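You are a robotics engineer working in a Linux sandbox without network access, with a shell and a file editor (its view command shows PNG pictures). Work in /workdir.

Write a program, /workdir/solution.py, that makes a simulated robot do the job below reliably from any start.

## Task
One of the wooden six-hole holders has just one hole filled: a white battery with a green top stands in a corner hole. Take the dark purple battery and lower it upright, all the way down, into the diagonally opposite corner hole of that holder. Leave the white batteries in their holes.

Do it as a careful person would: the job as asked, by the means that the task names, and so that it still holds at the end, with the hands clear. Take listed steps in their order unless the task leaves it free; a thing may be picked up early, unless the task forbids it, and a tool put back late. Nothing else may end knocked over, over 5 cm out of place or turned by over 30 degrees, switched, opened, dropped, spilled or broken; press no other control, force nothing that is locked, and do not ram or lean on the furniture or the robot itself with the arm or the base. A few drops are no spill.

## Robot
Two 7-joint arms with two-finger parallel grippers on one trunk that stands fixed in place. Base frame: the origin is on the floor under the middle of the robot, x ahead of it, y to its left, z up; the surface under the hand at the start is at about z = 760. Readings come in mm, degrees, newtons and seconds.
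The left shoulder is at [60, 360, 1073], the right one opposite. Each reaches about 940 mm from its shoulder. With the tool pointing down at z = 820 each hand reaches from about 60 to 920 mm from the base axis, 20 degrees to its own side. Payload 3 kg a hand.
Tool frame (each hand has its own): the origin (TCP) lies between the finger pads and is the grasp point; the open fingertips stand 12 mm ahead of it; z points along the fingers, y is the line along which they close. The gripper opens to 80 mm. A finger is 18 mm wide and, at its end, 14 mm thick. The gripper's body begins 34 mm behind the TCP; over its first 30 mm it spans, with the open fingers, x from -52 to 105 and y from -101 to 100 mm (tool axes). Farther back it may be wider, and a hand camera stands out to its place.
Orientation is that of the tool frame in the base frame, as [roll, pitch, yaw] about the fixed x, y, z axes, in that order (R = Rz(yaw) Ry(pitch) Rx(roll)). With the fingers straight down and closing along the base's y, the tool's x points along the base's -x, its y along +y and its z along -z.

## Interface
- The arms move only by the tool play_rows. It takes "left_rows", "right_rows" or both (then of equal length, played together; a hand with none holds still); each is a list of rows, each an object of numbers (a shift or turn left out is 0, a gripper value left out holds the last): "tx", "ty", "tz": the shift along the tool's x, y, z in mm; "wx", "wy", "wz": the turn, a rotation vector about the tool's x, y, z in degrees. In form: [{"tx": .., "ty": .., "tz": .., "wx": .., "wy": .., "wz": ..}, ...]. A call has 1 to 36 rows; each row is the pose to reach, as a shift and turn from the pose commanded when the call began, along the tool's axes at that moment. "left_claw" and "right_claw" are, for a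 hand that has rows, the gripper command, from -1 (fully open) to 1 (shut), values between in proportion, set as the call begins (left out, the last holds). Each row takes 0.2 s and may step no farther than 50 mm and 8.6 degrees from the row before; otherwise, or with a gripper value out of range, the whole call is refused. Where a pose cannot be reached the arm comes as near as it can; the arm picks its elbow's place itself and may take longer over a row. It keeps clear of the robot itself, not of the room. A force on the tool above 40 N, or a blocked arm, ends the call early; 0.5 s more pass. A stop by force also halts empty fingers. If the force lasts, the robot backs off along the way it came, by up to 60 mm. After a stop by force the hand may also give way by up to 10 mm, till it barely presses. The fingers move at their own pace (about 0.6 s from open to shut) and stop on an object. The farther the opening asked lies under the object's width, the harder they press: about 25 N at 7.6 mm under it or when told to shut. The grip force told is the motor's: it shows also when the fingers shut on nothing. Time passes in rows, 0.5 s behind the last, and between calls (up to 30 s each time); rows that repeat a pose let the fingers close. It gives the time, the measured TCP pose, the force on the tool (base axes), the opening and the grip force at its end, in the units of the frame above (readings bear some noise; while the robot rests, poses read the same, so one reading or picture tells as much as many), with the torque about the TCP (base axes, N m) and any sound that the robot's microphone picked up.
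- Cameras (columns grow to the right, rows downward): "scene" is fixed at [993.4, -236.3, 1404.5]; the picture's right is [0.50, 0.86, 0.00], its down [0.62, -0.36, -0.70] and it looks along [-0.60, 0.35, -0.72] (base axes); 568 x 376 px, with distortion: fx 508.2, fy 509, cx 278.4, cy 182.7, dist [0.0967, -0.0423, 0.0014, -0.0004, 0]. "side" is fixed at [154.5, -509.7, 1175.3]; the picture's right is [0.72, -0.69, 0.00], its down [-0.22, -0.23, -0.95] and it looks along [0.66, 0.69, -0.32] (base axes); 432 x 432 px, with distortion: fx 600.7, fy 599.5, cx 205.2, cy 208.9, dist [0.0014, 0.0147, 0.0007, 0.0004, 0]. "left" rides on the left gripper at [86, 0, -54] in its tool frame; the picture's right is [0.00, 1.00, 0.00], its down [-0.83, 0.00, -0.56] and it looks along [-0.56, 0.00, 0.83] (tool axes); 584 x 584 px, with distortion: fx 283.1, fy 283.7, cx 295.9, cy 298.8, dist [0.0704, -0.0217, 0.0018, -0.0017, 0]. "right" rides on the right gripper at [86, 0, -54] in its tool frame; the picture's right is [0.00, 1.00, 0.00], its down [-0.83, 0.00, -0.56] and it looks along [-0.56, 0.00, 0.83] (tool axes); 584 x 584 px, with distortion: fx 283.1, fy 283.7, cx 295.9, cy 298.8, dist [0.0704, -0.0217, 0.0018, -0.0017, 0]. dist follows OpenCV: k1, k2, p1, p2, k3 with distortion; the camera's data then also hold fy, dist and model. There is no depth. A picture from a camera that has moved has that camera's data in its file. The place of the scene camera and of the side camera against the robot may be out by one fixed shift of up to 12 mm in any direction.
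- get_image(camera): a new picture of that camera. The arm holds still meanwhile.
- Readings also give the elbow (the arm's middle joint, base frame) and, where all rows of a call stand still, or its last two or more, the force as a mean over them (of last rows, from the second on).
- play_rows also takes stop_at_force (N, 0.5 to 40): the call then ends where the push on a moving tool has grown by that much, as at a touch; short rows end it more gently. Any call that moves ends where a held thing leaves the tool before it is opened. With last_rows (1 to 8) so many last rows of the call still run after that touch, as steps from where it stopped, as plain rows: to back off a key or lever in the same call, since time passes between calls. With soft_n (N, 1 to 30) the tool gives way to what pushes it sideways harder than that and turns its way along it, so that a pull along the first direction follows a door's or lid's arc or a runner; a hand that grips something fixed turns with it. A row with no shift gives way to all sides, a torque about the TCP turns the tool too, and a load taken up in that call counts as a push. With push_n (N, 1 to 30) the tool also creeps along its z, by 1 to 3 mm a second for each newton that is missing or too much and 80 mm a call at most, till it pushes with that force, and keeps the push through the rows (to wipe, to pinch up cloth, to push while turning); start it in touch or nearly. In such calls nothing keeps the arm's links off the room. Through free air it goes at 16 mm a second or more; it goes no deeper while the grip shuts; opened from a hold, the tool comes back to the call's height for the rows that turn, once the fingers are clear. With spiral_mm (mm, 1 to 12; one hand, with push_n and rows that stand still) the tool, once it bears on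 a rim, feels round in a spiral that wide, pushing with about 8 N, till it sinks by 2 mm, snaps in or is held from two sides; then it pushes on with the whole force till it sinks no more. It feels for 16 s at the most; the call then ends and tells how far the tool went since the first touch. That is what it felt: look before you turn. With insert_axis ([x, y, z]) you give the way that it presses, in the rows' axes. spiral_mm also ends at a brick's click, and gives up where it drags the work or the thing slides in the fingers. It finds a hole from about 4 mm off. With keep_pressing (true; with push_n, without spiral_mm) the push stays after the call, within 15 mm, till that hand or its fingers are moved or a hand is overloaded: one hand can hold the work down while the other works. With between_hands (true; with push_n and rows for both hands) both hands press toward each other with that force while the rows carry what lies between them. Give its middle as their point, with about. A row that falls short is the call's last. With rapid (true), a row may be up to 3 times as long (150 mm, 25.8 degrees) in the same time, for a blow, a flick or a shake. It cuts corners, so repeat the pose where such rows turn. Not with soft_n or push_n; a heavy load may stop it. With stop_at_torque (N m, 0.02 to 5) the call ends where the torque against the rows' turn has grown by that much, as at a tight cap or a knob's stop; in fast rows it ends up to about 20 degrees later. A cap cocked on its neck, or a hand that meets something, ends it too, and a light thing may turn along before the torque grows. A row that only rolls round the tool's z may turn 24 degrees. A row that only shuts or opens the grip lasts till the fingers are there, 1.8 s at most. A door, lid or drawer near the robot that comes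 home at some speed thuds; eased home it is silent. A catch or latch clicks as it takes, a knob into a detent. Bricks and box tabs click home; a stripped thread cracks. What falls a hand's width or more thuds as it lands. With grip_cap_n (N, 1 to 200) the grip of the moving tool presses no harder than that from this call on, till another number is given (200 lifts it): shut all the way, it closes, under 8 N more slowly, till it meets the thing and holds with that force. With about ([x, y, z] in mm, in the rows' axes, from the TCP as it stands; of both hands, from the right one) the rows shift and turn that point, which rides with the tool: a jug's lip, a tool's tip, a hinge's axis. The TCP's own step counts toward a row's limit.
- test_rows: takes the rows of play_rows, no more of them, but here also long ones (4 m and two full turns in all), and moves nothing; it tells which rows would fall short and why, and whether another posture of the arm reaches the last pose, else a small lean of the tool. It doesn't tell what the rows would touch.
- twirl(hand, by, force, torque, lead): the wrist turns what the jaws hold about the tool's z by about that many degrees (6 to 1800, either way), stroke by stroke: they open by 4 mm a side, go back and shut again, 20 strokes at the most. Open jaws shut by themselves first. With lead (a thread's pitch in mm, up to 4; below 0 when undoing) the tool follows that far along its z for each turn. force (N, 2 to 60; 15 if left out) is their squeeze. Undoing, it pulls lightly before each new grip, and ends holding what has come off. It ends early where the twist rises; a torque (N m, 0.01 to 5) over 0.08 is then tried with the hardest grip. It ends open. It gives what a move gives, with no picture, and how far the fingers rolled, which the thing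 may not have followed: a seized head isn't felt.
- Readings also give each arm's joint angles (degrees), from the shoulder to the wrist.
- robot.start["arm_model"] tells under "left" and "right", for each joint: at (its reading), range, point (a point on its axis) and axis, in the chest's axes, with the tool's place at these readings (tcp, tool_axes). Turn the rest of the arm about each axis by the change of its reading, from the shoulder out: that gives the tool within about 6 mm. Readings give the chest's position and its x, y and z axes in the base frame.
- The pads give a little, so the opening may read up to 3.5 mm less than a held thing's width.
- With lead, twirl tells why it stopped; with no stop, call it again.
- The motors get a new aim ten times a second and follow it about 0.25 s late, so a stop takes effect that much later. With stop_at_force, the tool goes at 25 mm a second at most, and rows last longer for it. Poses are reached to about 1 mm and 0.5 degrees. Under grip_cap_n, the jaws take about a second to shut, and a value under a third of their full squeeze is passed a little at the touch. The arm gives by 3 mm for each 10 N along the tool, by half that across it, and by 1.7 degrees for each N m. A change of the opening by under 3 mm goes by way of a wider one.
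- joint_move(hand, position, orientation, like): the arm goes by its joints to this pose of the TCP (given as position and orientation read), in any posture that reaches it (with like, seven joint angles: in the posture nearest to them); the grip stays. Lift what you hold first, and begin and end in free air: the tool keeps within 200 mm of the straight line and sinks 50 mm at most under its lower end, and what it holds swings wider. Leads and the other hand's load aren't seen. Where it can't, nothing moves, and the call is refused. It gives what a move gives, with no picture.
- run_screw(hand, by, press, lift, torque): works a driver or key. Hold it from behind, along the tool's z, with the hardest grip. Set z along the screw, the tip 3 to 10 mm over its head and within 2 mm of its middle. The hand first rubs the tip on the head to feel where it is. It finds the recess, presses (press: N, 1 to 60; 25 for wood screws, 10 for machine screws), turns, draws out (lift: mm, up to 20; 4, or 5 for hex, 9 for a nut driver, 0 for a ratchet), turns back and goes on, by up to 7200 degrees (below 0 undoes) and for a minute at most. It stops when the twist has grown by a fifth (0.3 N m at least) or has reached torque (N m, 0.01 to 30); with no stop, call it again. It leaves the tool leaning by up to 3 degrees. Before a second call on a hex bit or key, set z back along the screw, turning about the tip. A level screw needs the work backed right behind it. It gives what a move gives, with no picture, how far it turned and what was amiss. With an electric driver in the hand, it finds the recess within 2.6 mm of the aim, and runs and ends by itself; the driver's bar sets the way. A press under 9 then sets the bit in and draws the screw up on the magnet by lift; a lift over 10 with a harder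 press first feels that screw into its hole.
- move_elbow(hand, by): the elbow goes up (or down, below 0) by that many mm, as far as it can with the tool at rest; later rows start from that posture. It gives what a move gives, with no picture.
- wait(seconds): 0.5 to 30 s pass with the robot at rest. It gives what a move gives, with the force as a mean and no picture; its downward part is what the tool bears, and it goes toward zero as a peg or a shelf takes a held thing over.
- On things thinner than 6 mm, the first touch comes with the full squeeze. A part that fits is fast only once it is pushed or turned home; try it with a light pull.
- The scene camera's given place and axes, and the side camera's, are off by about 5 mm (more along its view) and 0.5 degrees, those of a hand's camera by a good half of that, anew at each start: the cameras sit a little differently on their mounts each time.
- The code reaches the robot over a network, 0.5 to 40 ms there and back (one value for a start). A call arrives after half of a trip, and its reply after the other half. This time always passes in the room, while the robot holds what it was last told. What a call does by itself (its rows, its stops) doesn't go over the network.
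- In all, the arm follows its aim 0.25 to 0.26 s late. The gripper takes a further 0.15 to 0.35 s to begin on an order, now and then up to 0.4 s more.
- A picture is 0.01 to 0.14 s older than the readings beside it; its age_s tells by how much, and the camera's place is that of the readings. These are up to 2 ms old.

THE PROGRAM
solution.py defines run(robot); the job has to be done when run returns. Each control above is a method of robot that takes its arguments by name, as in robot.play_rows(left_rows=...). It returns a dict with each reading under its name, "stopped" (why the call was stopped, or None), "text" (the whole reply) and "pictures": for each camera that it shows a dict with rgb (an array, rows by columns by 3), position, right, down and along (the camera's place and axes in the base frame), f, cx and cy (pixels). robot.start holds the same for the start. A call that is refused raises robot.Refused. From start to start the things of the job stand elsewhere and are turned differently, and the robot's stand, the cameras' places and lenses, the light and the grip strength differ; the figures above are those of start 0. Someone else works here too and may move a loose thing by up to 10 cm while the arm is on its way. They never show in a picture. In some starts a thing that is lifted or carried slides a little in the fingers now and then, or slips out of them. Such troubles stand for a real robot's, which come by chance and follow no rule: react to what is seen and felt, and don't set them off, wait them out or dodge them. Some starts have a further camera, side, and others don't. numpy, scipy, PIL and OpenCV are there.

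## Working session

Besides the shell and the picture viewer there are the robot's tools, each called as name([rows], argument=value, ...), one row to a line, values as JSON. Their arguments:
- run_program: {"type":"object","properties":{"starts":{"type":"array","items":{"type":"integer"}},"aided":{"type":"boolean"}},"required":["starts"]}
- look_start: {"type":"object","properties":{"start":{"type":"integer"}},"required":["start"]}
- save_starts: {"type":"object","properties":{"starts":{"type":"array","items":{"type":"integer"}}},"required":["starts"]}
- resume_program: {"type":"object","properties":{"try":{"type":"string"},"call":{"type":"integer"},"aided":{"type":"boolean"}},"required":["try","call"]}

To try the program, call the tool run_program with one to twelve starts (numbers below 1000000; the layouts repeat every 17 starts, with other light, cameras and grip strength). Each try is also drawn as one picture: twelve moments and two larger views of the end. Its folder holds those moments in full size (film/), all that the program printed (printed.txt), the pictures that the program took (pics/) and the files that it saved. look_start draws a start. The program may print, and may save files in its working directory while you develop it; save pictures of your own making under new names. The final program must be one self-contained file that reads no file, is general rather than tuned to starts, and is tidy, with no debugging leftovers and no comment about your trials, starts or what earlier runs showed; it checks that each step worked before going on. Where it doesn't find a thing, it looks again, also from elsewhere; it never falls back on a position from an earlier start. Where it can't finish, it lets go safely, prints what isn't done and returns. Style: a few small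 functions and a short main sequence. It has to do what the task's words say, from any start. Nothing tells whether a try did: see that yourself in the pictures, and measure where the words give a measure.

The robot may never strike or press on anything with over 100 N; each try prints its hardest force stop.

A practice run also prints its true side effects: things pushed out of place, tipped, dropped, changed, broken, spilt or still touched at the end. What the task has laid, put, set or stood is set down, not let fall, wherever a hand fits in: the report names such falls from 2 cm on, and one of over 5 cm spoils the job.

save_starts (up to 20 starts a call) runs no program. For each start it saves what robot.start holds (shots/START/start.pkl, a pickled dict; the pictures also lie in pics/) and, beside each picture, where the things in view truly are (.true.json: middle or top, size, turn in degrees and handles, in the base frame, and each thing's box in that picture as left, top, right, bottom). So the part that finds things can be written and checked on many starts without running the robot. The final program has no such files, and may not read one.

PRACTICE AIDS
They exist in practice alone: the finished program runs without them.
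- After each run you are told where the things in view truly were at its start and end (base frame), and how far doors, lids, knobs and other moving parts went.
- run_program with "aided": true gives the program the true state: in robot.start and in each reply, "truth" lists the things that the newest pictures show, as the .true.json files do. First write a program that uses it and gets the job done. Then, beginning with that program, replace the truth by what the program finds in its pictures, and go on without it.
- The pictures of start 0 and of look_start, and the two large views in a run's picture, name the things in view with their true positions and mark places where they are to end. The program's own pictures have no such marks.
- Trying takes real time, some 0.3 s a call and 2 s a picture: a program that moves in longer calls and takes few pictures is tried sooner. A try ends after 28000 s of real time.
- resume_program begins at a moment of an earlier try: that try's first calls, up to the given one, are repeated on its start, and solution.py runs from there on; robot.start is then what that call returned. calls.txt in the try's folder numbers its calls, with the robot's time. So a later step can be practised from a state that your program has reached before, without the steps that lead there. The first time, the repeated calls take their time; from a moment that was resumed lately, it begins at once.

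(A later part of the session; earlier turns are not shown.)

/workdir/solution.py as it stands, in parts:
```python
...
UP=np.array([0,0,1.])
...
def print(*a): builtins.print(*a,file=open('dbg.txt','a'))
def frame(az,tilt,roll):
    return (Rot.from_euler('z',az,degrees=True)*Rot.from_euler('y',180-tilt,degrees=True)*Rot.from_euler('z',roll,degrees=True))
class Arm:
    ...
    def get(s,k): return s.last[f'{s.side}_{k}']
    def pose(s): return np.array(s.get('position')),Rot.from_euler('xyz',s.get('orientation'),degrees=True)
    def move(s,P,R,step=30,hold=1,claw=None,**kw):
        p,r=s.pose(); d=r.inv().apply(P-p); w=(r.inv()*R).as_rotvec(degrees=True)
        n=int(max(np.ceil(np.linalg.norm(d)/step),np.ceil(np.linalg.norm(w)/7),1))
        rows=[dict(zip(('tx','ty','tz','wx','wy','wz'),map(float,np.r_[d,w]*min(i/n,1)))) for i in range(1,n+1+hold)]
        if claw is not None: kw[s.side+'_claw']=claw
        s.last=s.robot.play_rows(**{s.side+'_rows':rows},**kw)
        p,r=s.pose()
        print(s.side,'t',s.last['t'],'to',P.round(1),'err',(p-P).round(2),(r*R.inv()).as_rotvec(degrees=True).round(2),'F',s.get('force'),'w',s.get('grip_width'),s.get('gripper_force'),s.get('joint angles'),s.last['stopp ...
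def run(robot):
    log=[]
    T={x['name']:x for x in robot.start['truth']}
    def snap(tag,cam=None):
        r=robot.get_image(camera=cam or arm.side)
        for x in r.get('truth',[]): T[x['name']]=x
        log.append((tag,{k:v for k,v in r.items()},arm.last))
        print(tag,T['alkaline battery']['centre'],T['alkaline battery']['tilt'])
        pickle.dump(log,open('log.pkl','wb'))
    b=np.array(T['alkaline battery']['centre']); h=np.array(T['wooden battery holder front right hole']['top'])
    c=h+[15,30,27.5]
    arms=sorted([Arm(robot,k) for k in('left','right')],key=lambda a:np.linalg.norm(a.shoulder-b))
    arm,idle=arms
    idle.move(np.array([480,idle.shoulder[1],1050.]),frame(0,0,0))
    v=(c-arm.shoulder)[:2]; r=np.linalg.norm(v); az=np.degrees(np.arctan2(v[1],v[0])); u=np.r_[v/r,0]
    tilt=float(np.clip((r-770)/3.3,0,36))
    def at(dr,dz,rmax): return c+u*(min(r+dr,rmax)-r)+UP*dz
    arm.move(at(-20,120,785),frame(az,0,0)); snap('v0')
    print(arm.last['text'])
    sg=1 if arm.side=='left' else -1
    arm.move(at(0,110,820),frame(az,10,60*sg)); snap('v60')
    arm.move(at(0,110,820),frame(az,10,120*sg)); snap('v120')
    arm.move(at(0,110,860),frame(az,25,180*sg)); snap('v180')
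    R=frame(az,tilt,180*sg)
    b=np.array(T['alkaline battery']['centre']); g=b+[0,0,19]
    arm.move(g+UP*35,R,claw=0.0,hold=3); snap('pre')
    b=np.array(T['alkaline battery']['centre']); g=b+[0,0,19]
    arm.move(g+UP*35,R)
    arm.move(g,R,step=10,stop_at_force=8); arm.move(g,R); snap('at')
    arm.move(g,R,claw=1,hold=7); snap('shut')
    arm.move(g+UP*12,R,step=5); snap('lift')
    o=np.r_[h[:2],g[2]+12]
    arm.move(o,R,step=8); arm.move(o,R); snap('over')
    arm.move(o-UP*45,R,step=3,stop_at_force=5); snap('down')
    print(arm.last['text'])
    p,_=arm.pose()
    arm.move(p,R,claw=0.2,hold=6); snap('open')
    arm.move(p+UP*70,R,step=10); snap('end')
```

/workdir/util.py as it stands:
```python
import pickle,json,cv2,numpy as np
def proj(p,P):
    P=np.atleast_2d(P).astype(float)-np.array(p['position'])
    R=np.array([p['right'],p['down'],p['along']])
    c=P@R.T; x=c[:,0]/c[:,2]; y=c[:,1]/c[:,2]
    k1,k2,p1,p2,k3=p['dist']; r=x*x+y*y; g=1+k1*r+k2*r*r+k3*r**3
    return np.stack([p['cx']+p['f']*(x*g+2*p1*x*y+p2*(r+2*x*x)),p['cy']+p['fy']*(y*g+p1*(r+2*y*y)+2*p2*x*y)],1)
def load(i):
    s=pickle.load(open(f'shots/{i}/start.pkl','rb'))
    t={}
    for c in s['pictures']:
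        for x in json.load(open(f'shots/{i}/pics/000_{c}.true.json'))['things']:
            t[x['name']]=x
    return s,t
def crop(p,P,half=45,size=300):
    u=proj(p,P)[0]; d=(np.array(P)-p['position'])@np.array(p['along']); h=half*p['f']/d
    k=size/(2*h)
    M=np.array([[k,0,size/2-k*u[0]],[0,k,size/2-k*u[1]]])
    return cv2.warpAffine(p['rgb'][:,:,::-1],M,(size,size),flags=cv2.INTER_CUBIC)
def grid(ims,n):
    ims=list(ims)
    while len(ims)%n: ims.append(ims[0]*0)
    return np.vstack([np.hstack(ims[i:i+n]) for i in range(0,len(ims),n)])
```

```bash
cd /workdir; cp solution.py explore1.py; python3 - <<'E'
s=open('explore1.py').read()
s=s[:s.index("def run(robot)")]+'''
def run(robot):
    arm=Arm(robot,'right')
    arm.move(np.array([680,-100,900.]),frame(20,0,0),hold=3)
    p0,r0=arm.pose()
    def rep(tag,img=False):
        p,r=arm.pose(); o=''
        if img:
            pic=robot.get_image(camera='right')['pictures']['right']
            o=r0.inv().apply(pic['position']-p0).round(2)
        print(tag,r0.inv().apply(p-p0).round(2),(r0.inv()*r).as_rotvec(degrees=True).round(2),o)
    def go(rows,img=False,**kw):
        arm.last=robot.play_rows(right_rows=rows,**kw); rep(str(rows[-1])+str(len(rows)),img)
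    rep('start',True)
    for i in range(2): go([{'tx':0}],True)
    for i in range(6): go([{'tx':0.3}],True)
    for i in range(3): go([{'ty':0.7}],True)
    for i in range(3): go([{'ty':-1.2}],True)
    for i in range(4): go([{'wy':0.15}])
    for i in range(3): go([{'wy':-0.35}],True)
    go([{'tz':5*k} for k in range(1,6)],True)
    go([{'tx':0}],True)
    go([{'tz':-5*k} for k in range(1,6)],True)
    go([{'tx':0}],True)
    go([{'tz':5.4,'tx':3.3,'ty':-2.6}]*3,True)
    go([{'tz':5.4,'tx':3.3,'ty':-2.6}]*3,True)
'''
open('solution.py','w').write(s)
E
```

```text
(no output)
```

run_program(starts=[0], aided=true)

```text
start 0: the program ran to its end; ended at 25 s after 52 calls; force stops 0; side effects: none; picture: runs/005_start0/film.png
truly, at the start (base frame, mm): alkaline battery middle [696.0, -13.0, 816.0], turned -90.0 degrees; wooden battery holder front right hole top [680.0, -25.0, 763.0], turned -90.0 degrees; torch head middle [490.0, -300.0, 821.0], turned -90.0 degrees; pocket torch middle [490.0, -300.0, 785.0], turned -90.0 degrees; first label right end middle [567.0, 153.0, 760.0], turned to -0.0 degrees (shut -150.0, open 150.0); paper label middle [567.0, 176.0, 760.0], turned -90.0 degrees; first label left end middle [567.0, 198.0, 760.0], turned to -0.0 degrees (shut -150.0, open 150.0); second label left end middle [524.0, 82.0, 760.0], turned to -0.0 degrees (shut -150.0, open 150.0); fourth label right end middle [527.0, -201.0, 760.0], turned to -0.0 degrees (shut -150.0, open 150.0); tester button middle [511.0, 295.0, 781.0], slid to -0.0 (shut 0.0, open 2.0); paper label middle [527.0, -178.0, 760.0], turned -90.0 degrees; paper label middle [524.0, 60.0, 760.0], turned -90.0 degrees; motor rig first spring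 contact middle [654.0, -392.0, 775.0], slid to -0.0 (shut 0.0, open 4.0); fourth label left end middle [527.0, -156.0, 760.0], turned to -0.0 degrees (shut -150.0, open 150.0); rechargeable battery middle [490.0, -380.0, 788.0], turned 10.0 degrees; second label right end middle [524.0, 37.0, 760.0], turned to -0.0 degrees (shut -150.0, open 150.0)
truly, at the end (base frame, mm): alkaline battery middle [696.0, -13.0, 816.0], turned -90.0 degrees; wooden battery holder front right hole top [680.0, -25.0, 763.0], turned -90.0 degrees; square wooden frame middle [724.0, -173.0, 761.0], turned -90.0 degrees; wooden battery holder middle [695.0, 5.0, 775.0], turned -90.0 degrees; rechargeable battery middle [710.0, 35.0, 788.0], turned -90.0 degrees; third label right end middle [524.0, -83.0, 760.0], turned to -0.0 degrees (shut -150.0, open 150.0); fourth label left end middle [527.0, -156.0, 760.0], turned to -0.0 degrees (shut -150.0, open 150.0); paper label middle [524.0, -60.0, 760.0], turned -90.0 degrees; paper label middle [527.0, -178.0, 760.0], turned -90.0 degrees; third label left end middle [524.0, -38.0, 760.0], turned to -0.0 degrees (shut -150.0, open 150.0); fourth label right end middle [527.0, -201.0, 760.0], turned to -0.0 degrees (shut -150.0, open 150.0); long wooden template middle [546.0, 0.0, 761.0], turned -90.0 degrees; second label right end middle [524.0, 37.0, 760.0], turned to -0.0 degrees (shut -150.0, open 150.0); paper label middle [524.0, 60.0, 760.0], turned -90.0 degrees; first label right end middle [567.0, 153.0, 760.0], turned to -0.0 degrees (shut -150.0, open 150.0); paper label middle [567.0, 176.0, 760.0], turned -90.0 degrees
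truly, parts that move: first label right end turns from -150 (shut) to 150 (open) degrees: -0 at the start, -0 to -0 on the way, -0 at the end; first label left end turns from -150 (shut) to 150 (open) degrees: -0 at the start, -0 to -0 on the way, -0 at the end; second label left end turns from -150 (shut) to 150 (open) degrees: -0 at the start, -0 to -0 on the way, -0 at the end; fourth label right end turns from -150 (shut) to 150 (open) degrees: -0 at the start, -0 to -0 on the way, -0 at the end; tester button slides from 0 (shut) to 2 (open) mm: -0 at the start, -0 to -0 on the way, -0 at the end; motor rig first spring contact slides from 0 (shut) to 4 (open) mm: -0 at the start, -0 to -0 on the way, -0 at the end; fourth label left end turns from -150 (shut) to 150 (open) degrees: -0 at the start, -0 to -0 on the way, -0 at the end; second label right end turns from -150 (shut) to 150 (open) degrees: -0 at the start, -0 to -0 on the way, -0 at the end
```

```bash
cd /workdir; cat runs/005_start0/dbg.txt
```

```text
right t 2.6 to [ 680. -100.  900.] err [ 0.7  0.6 -0.1] [ 0.03 -0.09 -0.2 ] F [0.1, 0.7, -0.4] w 80.1 0.0 [14.1, 33.1, 9.9, 98.0, -7.1, 49.5, 7.3] None []
start [0. 0. 0.] [0. 0. 0.] [ 86.26  -0.16 -53.75]
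{'tx': 0}1 [-0.09 -0.03 -0.2 ] [0. 0. 0.] [ 86.26  -0.16 -53.85]
{'tx': 0}1 [-0.09 -0.03 -0.1 ] [0. 0. 0.] [ 86.26  -0.16 -53.85]
{'tx': 0.3}1 [-0.  -0.  -0.1] [0. 0. 0.] [ 86.26  -0.16 -53.85]
{'tx': 0.3}1 [ 0.77 -0.68 -0.2 ] [0. 0. 0.] [ 87.04  -0.83 -53.85]
{'tx': 0.3}1 [ 1.36  0.06 -0.3 ] [0. 0. 0.] [ 8.772e+01 -6.000e-02 -5.365e+01]
{'tx': 0.3}1 [ 1.3  -0.06 -0.4 ] [0. 0. 0.] [ 8.772e+01 -6.000e-02 -5.375e+01]
{'tx': 0.3}1 [ 2.3  -0.77 -0.3 ] [0. 0. 0.] [ 88.43  -0.86 -53.85]
{'tx': 0.3}1 [ 2.26 -0.67 -0.4 ] [0. 0. 0.] [ 88.4   -0.77 -53.85]
{'ty': 0.7}1 [ 2.63  0.95 -0.2 ] [0. 0. 0.] [ 89.22   0.8  -53.86]
{'ty': 0.7}1 [ 2.61  0.73 -0.4 ] [0. 0. 0.] [ 89.09   0.54 -54.06]
{'ty': 0.7}1 [ 2.35  2.33 -0.4 ] [0. 0. 0.] [ 88.96   2.09 -53.76]
{'ty': -1.2}1 [ 2.18  1.32 -0.3 ] [0. 0. 0.] [ 88.57   1.42 -54.05]
{'ty': -1.2}1 [ 2.25 -0.36 -0.3 ] [0. 0. 0.] [ 88.45  -0.33 -53.85]
{'ty': -1.2}1 [ 2.09 -1.69 -1.5 ] [0. 0. 0.] [ 88.64  -1.74 -54.65]
{'wy': 0.15}1 [ 2.12 -1.47 -0.2 ] [0. 0. 0.] 
{'wy': 0.15}1 [ 2.12 -1.47 -0.3 ] [0. 0. 0.] 
{'wy': 0.15}1 [ 1.81 -1.48 -0.4 ] [-0.1  0.7  0. ] 
{'wy': 0.15}1 [ 2.03 -1.5  -0.2 ] [-0.   0.7 -0. ] 
{'wy': -0.35}1 [ 2.03 -1.5  -0.3 ] [-0.   0.7 -0. ] [ 87.69  -1.77 -54.95]
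{'wy': -0.35}1 [ 2.92 -1.61  0.09] [-0. -0.  0.] [ 89.4   -1.79 -53.56]
{'wy': -0.35}1 [ 2.1  -1.69  0.1 ] [-0. -0.  0.] [ 88.42  -1.72 -53.65]
{'tz': 25}5 [ 2.76 -1.36 24.6 ] [-0. -0.  0.] [ 88.9   -1.45 -28.96]
{'tx': 0}1 [ 2.8  -1.45 24.5 ] [-0. -0.  0.] [ 89.03  -1.51 -29.06]
{'tz': -25}5 [ 3.15 -1.95 -0.01] [-0. -0.  0.] [ 89.54  -2.17 -53.46]
{'tx': 0}1 [ 3.27 -2.01 -0.41] [-0. -0.  0.] [ 89.67  -2.23 -53.76]
{'tz': 5.4, 'tx': 3.3, 'ty': -2.6}3 [ 6.68 -4.93  5.69] [-0. -0.  0.] [ 92.65  -4.88 -47.86]
{'tz': 5.4, 'tx': 3.3, 'ty': -2.6}3 [ 9.65 -7.27 11.28] [-0. -0.  0.] [ 96.16  -7.23 -42.17]
```

```bash
cd /workdir; python3 - <<'E'
s=open('explore1.py').read()
s=s[:s.index("    arm.move(o-UP*45")]
s=s.replace("snap('v0')","pass").replace("snap('v60')","pass").replace("snap('v120')","pass").replace("print(arm.last['text'])","")
s+='''    print('TESTS')
    def say(): print('   >>',[l for l in arm.last['text'].split('\\n') if not l.startswith(('left','right','chest','t:'))], arm.get('wrist_torque'))
    for k,off in enumerate(([0.8,0],[0,1.3],[-1.8,0],[0,-2.5],[2.5,2])):
        q=o+np.r_[off,0]
        print('OFF',off)
        arm.move(q-UP*8,R,step=8)
        arm.move(q-UP*22,R,step=1.5,stop_at_force=3); say()
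        if arm.pose()[0][2]>830:
            arm.last=robot.play_rows(**{arm.side+'_rows':[{'tz':0}]*2},push_n=6,spiral_mm=4,insert_axis=[float(x) for x in R.inv().apply(-UP)])
            print('  spiral',arm.last['t'],(arm.pose()[0]-o).round(1),arm.get('force'),arm.get('orientation')); say()
        snap('in%d'%k); print([(n,T[n].get('centre',T[n].get('top')),T[n].get('yaw')) for n in T if 'holder' in n])
        if k==4: break
        p,_=arm.pose()
        arm.move(np.r_[p[:2],o[2]],R,step=5)
    p,_=arm.pose()
    arm.move(p,R,claw=0.2,hold=6); snap('open')
    arm.move(p+UP*70,R,step=10); snap('end')
'''
open('solution.py','w').write(s)
E
```

```text
(no output)
```

run_program(starts=[17,31], aided=true)

```text
start 17: the program ran to its end; ended at 101 s after 46 calls; force stops 0; side effects: none; picture: runs/006_start17/film.png
truly, at the start (base frame, mm): alkaline battery middle [696.0, -13.0, 816.0], turned -90.0 degrees; wooden battery holder front right hole top [680.0, -25.0, 763.0], turned -90.0 degrees; first label left end middle [567.0, 198.0, 760.0], turned to -0.0 degrees (shut -150.0, open 150.0); paper label middle [567.0, 176.0, 760.0], turned -90.0 degrees; first label right end middle [567.0, 154.0, 760.0], turned to -0.0 degrees (shut -150.0, open 150.0); tester button middle [511.0, 295.0, 781.0], slid to -0.0 (shut 0.0, open 2.0); torch head middle [490.0, -300.0, 821.0], turned -90.0 degrees; second label left end middle [524.0, 82.0, 760.0], turned to -0.0 degrees (shut -150.0, open 150.0); battery tester middle [515.0, 315.0, 777.0], turned -90.0 degrees; tester first spring contact middle [501.0, 335.0, 787.0], slid to -0.0 (shut 0.0, open 4.0); rechargeable battery middle [710.0, 35.0, 788.0], turned -90.0 degrees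; paper label middle [524.0, 60.0, 760.0], turned -90.0 degrees; second label right end middle [524.0, 38.0, 760.0], turned to -0.0 degrees (shut -150.0, open 150.0); rechargeable battery middle [490.0, -380.0, 788.0], turned 10.0 degrees; charger fourth spring contact middle [628.0, 405.0, 793.0], slid to -0.0 (shut 0.0, open 4.0); torch button middle [478.0, -300.0, 786.0], slid to -0.0 (shut 0.0, open 2.0)
truly, at the end (base frame, mm): alkaline battery middle [683.0, -22.0, 816.0], turned -91.0 degrees; wooden battery holder front right hole top [668.0, -32.0, 763.0], turned -91.0 degrees; rechargeable battery middle [699.0, 28.0, 788.0], turned -91.0 degrees; wooden battery holder middle [683.0, -2.0, 775.0], turned -91.0 degrees; long wooden template middle [546.0, 0.0, 761.0], turned -90.0 degrees; square wooden frame middle [724.0, -173.0, 761.0], turned -90.0 degrees; third label left end middle [524.0, -38.0, 760.0], turned to -0.0 degrees (shut -150.0, open 150.0); paper label middle [524.0, -60.0, 760.0], turned -90.0 degrees; second label right end middle [524.0, 38.0, 760.0], turned to -0.0 degrees (shut -150.0, open 150.0); third label right end middle [524.0, -83.0, 760.0], turned to -0.0 degrees (shut -150.0, open 150.0); paper label middle [524.0, 60.0, 760.0], turned -90.0 degrees; second label left end middle [524.0, 82.0, 760.0], turned to -0.0 degrees (shut -150.0, open 150.0); fourth label left end middle [527.0, -156.0, 760.0], turned to -0.0 degrees (shut -150.0, open 150.0); first label right end middle [567.0, 154.0, 760.0], turned to -0.0 degrees (shut -150.0, open 150.0); paper label middle [527.0, -178.0, 760.0], turned -90.0 degrees; tester first spring contact middle [501.0, 335.0, 787.0], slid to -0.0 (shut 0.0, open 4.0)
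truly, parts that move: first label left end turns from -150 (shut) to 150 (open) degrees: -0 at the start, -0 to -0 on the way, -0 at the end; first label right end turns from -150 (shut) to 150 (open) degrees: -0 at the start, -0 to -0 on the way, -0 at the end; tester button slides from 0 (shut) to 2 (open) mm: -0 at the start, -0 to -0 on the way, -0 at the end; second label left end turns from -150 (shut) to 150 (open) degrees: -0 at the start, -0 to -0 on the way, -0 at the end; tester first spring contact slides from 0 (shut) to 4 (open) mm: -0 at the start, -0 to -0 on the way, -0 at the end; second label right end turns from -150 (shut) to 150 (open) degrees: -0 at the start, -0 to -0 on the way, -0 at the end; charger fourth spring contact slides from 0 (shut) to 4 (open) mm: -0 at the start, -0 to -0 on the way, -0 at the end; torch button slides from 0 (shut) to 2 (open) mm: -0 at the start, -0 to -0 on the way, -0 at the end

start 31: the program ran to its end; ended at 59 s after 43 calls; force stops 0; side effects: none; picture: runs/006_start31/film.png
truly, at the start (base frame, mm): alkaline battery middle [878.0, -13.0, 816.0], turned -90.0 degrees; wooden battery holder front right hole top [862.0, -25.0, 763.0], turned -90.0 degrees; torch head middle [540.0, -300.0, 821.0], turned -90.0 degrees; torch button middle [528.0, -300.0, 786.0], slid to -0.0 (shut 0.0, open 2.0); pocket torch middle [540.0, -300.0, 785.0], turned -90.0 degrees; tester button middle [561.0, 295.0, 781.0], slid to -0.0 (shut 0.0, open 2.0); tester first spring contact middle [551.0, 335.0, 787.0], slid to -0.0 (shut 0.0, open 4.0); battery tester middle [565.0, 315.0, 777.0], turned -90.0 degrees; rechargeable battery middle [540.0, -380.0, 788.0], turned 10.0 degrees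; fourth label right end middle [577.0, -201.0, 760.0], turned to -0.0 degrees (shut -150.0, open 150.0); rechargeable battery middle [540.0, -410.0, 788.0], turned 80.0 degrees; paper label middle [577.0, -178.0, 760.0], turned -90.0 degrees; first label left end middle [617.0, 198.0, 760.0], turned to -0.0 degrees (shut -150.0, open 150.0); fourth label left end middle [577.0, -156.0, 760.0], turned to -0.0 degrees (shut -150.0, open 150.0); paper label middle [617.0, 176.0, 760.0], turned -90.0 degrees; zinc carbon battery middle [545.0, 408.0, 770.0], turned 90.0 degrees
truly, at the end (base frame, mm): alkaline battery middle [860.0, -24.0, 788.0], turned -92.0 degrees; wooden battery holder front right hole top [861.0, -24.0, 763.0], turned -91.0 degrees; rechargeable battery middle [892.0, 36.0, 788.0], turned -91.0 degrees; wooden battery holder middle [876.0, 6.0, 775.0], turned -91.0 degrees; square wooden frame middle [774.0, -173.0, 761.0], turned -90.0 degrees; tester first spring contact middle [551.0, 335.0, 787.0], slid to -0.0 (shut 0.0, open 4.0); tester button middle [561.0, 295.0, 781.0], slid to -0.0 (shut 0.0, open 2.0); zinc carbon battery middle [545.0, 408.0, 770.0], turned 90.0 degrees; battery tester middle [565.0, 315.0, 777.0], turned -90.0 degrees; small wooden box middle [545.0, 430.0, 776.0], turned -90.0 degrees; zinc carbon battery middle [545.0, 430.0, 770.0], turned -90.0 degrees; recycling tub lid middle [560.0, 560.0, 841.0], turned -90.0 degrees; zinc carbon battery middle [545.0, 452.0, 770.0], turned -90.0 degrees; long wooden template middle [596.0, 0.0, 761.0], turned -90.0 degrees; charger start button middle [644.0, 405.0, 787.0], slid to -0.0 (shut 0.0, open 2.0); third label left end middle [574.0, -38.0, 760.0], turned to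 -0.0 degrees (shut -150.0, open 150.0)
truly, parts that move: torch button slides from 0 (shut) to 2 (open) mm: -0 at the start, -0 to -0 on the way, -0 at the end; tester button slides from 0 (shut) to 2 (open) mm: -0 at the start, -0 to -0 on the way, -0 at the end; tester first spring contact slides from 0 (shut) to 4 (open) mm: -0 at the start, -0 to -0 on the way, -0 at the end; fourth label right end turns from -150 (shut) to 150 (open) degrees: -0 at the start, -0 to -0 on the way, -0 at the end; first label left end turns from -150 (shut) to 150 (open) degrees: -0 at the start, -0 to -0 on the way, -0 at the end; fourth label left end turns from -150 (shut) to 150 (open) degrees: -0 at the start, -0 to -0 on the way, -0 at the end; third label left end turns from -150 (shut) to 150 (open) degrees: -0 at the start, -0 to -0 on the way, -0 at the end; third label right end turns from -150 (shut) to 150 (open) degrees: -0 at the start, -0 to -0 on the way, -0 at the end
```

```bash
cd /workdir; for i in 17 31; do sed -n '/^over/,$p' runs/006_start$i/dbg.txt | sed -E 's/ w [0-9.]+ [0-9.]+ \[[^]]*\]//; s/stopped in row.*asked[^"]*\]?/STOP/; s/wooden battery holder//g' | cut -c1-330; done
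```

```text
over [680.0, -24.0, 827.0] 1
TESTS
OFF [0.8, 0]
right t 26.1 to [680.8 -25.  839. ] err [ 0.3 -0.4 -0.6] [0.12 0.19 0.22] F [-0.4, -0.7, -0.3] None []
right t 27.6 to [680.8 -25.  825. ] err [ 0.5 -0.3  9.9] [0.12 0.19 0.22] F [0.8, 1.1, 0.4] STOP
   >> ["STOP"] [-0.01, -0.02, 0.0]
  spiral 32.8 [  0.2   0.7 -39.4] [0.1, -0.5, -1.0] [179.8, 0.2, 29.6]
   >> ['the right tool went since the first touch: [-1.2, 0.4, -27.4]', 'stopped in row 2 (right hand): it sank and bears again, or is held from two sides; the commanded pose is now the measured one'] [-0.02, -0.02, -0.01]
in0 [680.0, -24.0, 788.0] 0
[(' front right hole', [680.0, -24.0, 763.0], -90.0), ('', [695.0, 6.0, 775.0], -90.0)]
right t 35.1 to [680.2 -24.3 847. ] err [0.4 0.3 0.3] [ 0.21  0.24 -0.28] F [0.7, -0.6, -0.9] None []
OFF [0, 1.3]
right t 36.3 to [680.  -23.7 839. ] err [-0.1  0.3  0.1] [-0.07 -0.27  0.12] F [0.7, 0.0, 0.5] None []
right t 37.8 to [680.  -23.7 825. ] err [0.  0.3 9.7] [-0.07 -0.27  0.12] F [-0.1, 0.1, 0.2] STOP
   >> ["STOP"] [0.03, 0.01, 0.0]
  spiral 56.9 [ -0.7   0.3 -39.4] [1.4, 0.1, 5.3] [179.9, -0.3, 29.0]
   >> ['the right tool went since the first touch: [-0.8, -0.7, 0.0]'] [0.02, -0.06, -0.02]
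in1 [680.0, -24.0, 788.0] 0
[(' front right hole', [680.0, -24.0, 763.0], -89.0), ('', [695.0, 6.0, 775.0], -89.0)]
right t 59.3 to [679.3 -24.7 847. ] err [-0.9 -0.1 -3.5] [-0.19  0.12  1.22] F [-0.2, 0.0, -0.1] None []
OFF [-1.8, 0]
right t 60.2 to [678.2 -25.  839. ] err [ 0.4 -0.2 -0.1] [ 0.31  0.06 -0.08] F [-0.4, 0.3, -0.2] None []
right t 63.0 to [678.2 -25.  825. ] err [-0.3  0.3 -0.5] [-0.21 -0.24 -0.08] F [-0.7, 0.1, -0.6] None []
   >> [] [-0.03, -0.01, 0.0]
in2 [678.0, -25.0, 805.0] 0
[(' front right hole', [679.0, -25.0, 763.0], -89.0), ('', [693.0, 5.0, 775.0], -89.0)]
right t 64.7 to [677.9 -24.7 847. ] err [ 0.4 -0.6  1. ] [-0.03  0.45 -0.08] F [-0.5, -0.2, 0.4] None []
OFF [0, -2.5]
right t 65.8 to [680.  -27.5 839. ] err [-0.5  0.  -1.1] [ 0.22  0.01 -0.18] F [0.3, 0.3, 0.4] None []
right t 67.4 to [680.  -27.5 825. ] err [-0.2  0.4 10. ] [-0.16 -0.32  0.42] F [0.6, -0.6, 0.5] STOP
   >> ["STOP"] [0.02, -0.02, 0.0]
  spiral 74.0 [ -2.6  -5.3 -39.4] [0.0, -0.9, 1.4] [179.8, -0.1, 30.3]
   >> ['the right tool went since the first touch: [-2.4, -3.4, -27.4]', 'stopped in row 2 (right hand): it sank and bears again, or is held from two sides; the commanded pose is now the measured one'] [-0.01, 0.02, 0.03]
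in3 [678.0, -30.0, 788.0] 0
[(' front right hole', [677.0, -30.0, 763.0], -90.0), ('', [692.0, 0.0, 775.0], -90.0)]
right t 76.4 to [677.4 -30.3 847. ] err [ 0.2  0.  -0.4] [-0.12 -0.19 -0.18] F [0.3, 0.1, -0.2] None []
OFF [2.5, 2]
right t 77.5 to [682.5 -23.  839. ] err [-0.4 -0.6  0.2] [0.31 0.06 0.42] F [0.1, -0.3, -0.7] None []
right t 79.2 to [682.5 -23.  825. ] err [-0.2  1.   9.9] [ 0.05 -0.09 -0.08] F [0.7, -0.4, -0.3] STOP
   >> ["STOP"] [-0.01, -0.01, 0.0]
  spiral 96.3 [  3.    3.1 -12. ] [-1.5, -1.8, 5.8] [179.9, -0.2, 30.4]
   >> ['the right tool went since the first touch: [-0.1, 0.2, 0.0]'] [-0.05, 0.06, 0.05]
in4 [683.0, -22.0, 815.0] 0
[(' front right hole', [668.0, -32.0, 763.0], -91.0), ('', [683.0, -2.0, 775.0], -91.0)]
right t 98.7 to [683.  -21.9 835. ] err [-1.6  0.4 -2.9] [-0.1   0.17 -0.58] F [-0.4, -0.3, -0.2] None []
open [683.0, -22.0, 816.0] 0
right t 101.1 to [683.  -21.9 905. ] err [ 0.5 -0.5 -0.9] [-0.1   0.17 -0.08] F [-0.6, -0.4, -0.3] None []
end [683.0, -22.0, 816.0] 0
over [862.0, -24.0, 815.0] 1
TESTS
OFF [0.8, 0]
right t 25.2 to [862.8 -25.  839. ] err [1.8 0.4 8.3] [ 0.09 -0.4   0.08] F [-0.9, -1.4, 13.6] None []
right t 26.3 to [862.8 -25.  825. ] err [ 1.6  0.5 22.2] [ 0.13 -0.49  0.08] F [-0.4, -1.1, 1.2] STOP
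   >> ["STOP"] [0.01, 0.04, 0.01]
  spiral 32.8 [  4.1   0.4 -26.6] [0.7, 1.1, -0.4] [179.6, -36.4, 24.3]
   >> ['the right tool went since the first touch: [1.8, -0.3, -27.0]', 'stopped in row 2 (right hand): it sank and bears again, or is held from two sides; the commanded pose is now the measured one'] [0.05, -0.05, 0.02]
in0 [864.0, -25.0, 789.0] 6
[(' front right hole', [864.0, -26.0, 763.0], -89.0), ('', [878.0, 4.0, 775.0], -89.0)]
right t 34.8 to [866.1 -24.6 847. ] err [ 0.1  0.2 -0.9] [-0.15 -0.07 -0.08] F [0.5, -0.1, 0.6] None []
OFF [0, 1.3]
right t 35.9 to [862.  -23.7 839. ] err [ 0.4 -0.5  0.6] [-0.07 -0.03 -0.02] F [0.0, -1.0, 0.3] None []
right t 38.6 to [862.  -23.7 825. ] err [0.1 0.4 0.6] [ 0.34  0.04 -0.03] F [0.5, -1.0, -0.1] None []
   >> [] [-0.01, 0.01, -0.02]
in1 [860.0, -24.0, 794.0] 6
[(' front right hole', [859.0, -24.0, 763.0], -92.0), ('', [875.0, 5.0, 775.0], -92.0)]
right t 40.4 to [862.1 -23.3 847. ] err [-0.1  0.3 -0.8] [-0.07 -0.03 -0.02] F [0.2, 0.9, -0.1] None []
OFF [-1.8, 0]
right t 41.3 to [860.2 -25.  839. ] err [-0.1 -0.2  0.4] [-0.07 -0.03 -0.02] F [0.3, 0.5, -0.7] None []
right t 44.0 to [860.2 -25.  825. ] err [-0.1 -0.7  0.5] [-0.15 -0.07 -0.08] F [1.0, 0.3, 0.1] None []
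   >> [] [-0.02, 0.01, -0.01]
in2 [858.0, -26.0, 794.0] 6
[(' front right hole', [857.0, -26.0, 763.0], -92.0), ('', [873.0, 3.0, 775.0], -92.0)]
right t 45.7 to [860.1 -25.7 847. ] err [ 0.4  0.2 -1.1] [0.25 0.22 0.27] F [0.2, -0.2, 0.2] None []
OFF [0, -2.5]
right t 46.6 to [862.  -27.5 839. ] err [-0.7  0.9  1.3] [-0.07 -0.03 -0.02] F [-0.3, -0.5, 0.2] None []
right t 49.6 to [862.  -27.5 825. ] err [ 0.  -0.4 -0.8] [-0.07 -0.03 -0.12] F [0.6, 0.4, 0.5] None []
   >> [] [0.02, -0.03, 0.03]
in3 [860.0, -29.0, 793.0] 6
[(' front right hole', [859.0, -29.0, 763.0], -91.0), ('', [874.0, 1.0, 775.0], -91.0)]
right t 51.3 to [862.  -27.9 847. ] err [0.8 0.4 0.4] [-0.03 -0.12 -0.12] F [-0.6, -0.4, 0.1] None []
OFF [2.5, 2]
right t 52.4 to [864.5 -23.  839. ] err [-0.1 -0.9 -0.5] [-0.07 -0.03 -0.12] F [-0.5, 0.1, 0.7] None []
right t 55.1 to [864.5 -23.  825. ] err [-0.7  0.3 -0.5] [-0.02  0.43  0.35] F [-0.2, -0.2, -0.5] None []
   >> [] [0.03, 0.0, 0.02]
in4 [862.0, -24.0, 793.0] 7
[(' front right hole', [861.0, -24.0, 763.0], -91.0), ('', [876.0, 6.0, 775.0], -91.0)]
right t 57.1 to [863.8 -22.7 824.5] err [ 0.  -0.1  0.3] [-0.    0.   -0.06] F [-0.3, 0.2, 1.4] None []
open [860.0, -24.0, 788.0] 0
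right t 59.2 to [863.8 -22.7 894.5] err [-0.7 -0.6 -0.1] [-0.    0.   -0.06] F [0.3, 0.5, 0.4] None []
end [860.0, -24.0, 788.0] 0
```

```bash
cd /workdir; sed -n '/^at/,/^over/p' runs/006_start31/dbg.txt | cut -c1-120; python3 -c "
from util import *
L=pickle.load(open(f'runs/006_start31/log.pkl','rb'))
ims=[]
for tag,r,last in L[2:7]+L[-2:-1]:
    p=list(r['pictures'].values())[0]
    im=p['rgb'][230:510,160:440,::-1].copy(); cv2.putText(im,tag,(5,25),0,1,(0,255,0),2); ims.append(im)
cv2.imwrite('v/c.png',grid(ims,6))
print(L[4][2]['text'][-200:])
"; tail -5 runs/006_start31/printed.txt
```

```text
at [878.0, -13.0, 816.0] 0
right t 20.3 to [878. -13. 835.] err [ 0.  -0.1  0.4] [-0.45  0.02  0.04] F [-0.1, 0.0, -0.6] w 13.5 29.8 [9.0, 77.6, 28
shut [878.0, -13.0, 815.0] 0
right t 21.6 to [878. -13. 847.] err [-0.5  0.3  0.4] [ 0.07  0.03 -0.01] F [-1.3, 0.2, -0.6] w 13.4 30.0 [8.2, 75.7, 29
lift [877.0, -12.0, 819.0] 0
right t 23.1 to [862. -25. 847.] err [-0.9 -0.1  0.4] [ 0.11 -0.06 -0.01] F [0.4, -0.4, 0.5] w 12.8 30.1 [5.3, 69.4, 27.
right t 24.1 to [862. -25. 847.] err [-0.1  0.1  0.6] [0.15 0.07 0.05] F [-0.5, -0.5, 2.5] w 12.8 30.2 [5.3, 69.7, 27.2,
over [862.0, -24.0, 815.0] 1
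right_elbow: [374.7, -273.7, 1079.9]
right joints allow a turn about the tool's z of: [320.0, -50.0]
chest position: [-0.1, 0.1, 1072.9]
chest axes: [[1.0, 0.0, 0.0], [0.0, 1.0, 0.0], [0.0, 0.0, 1.0]]
```

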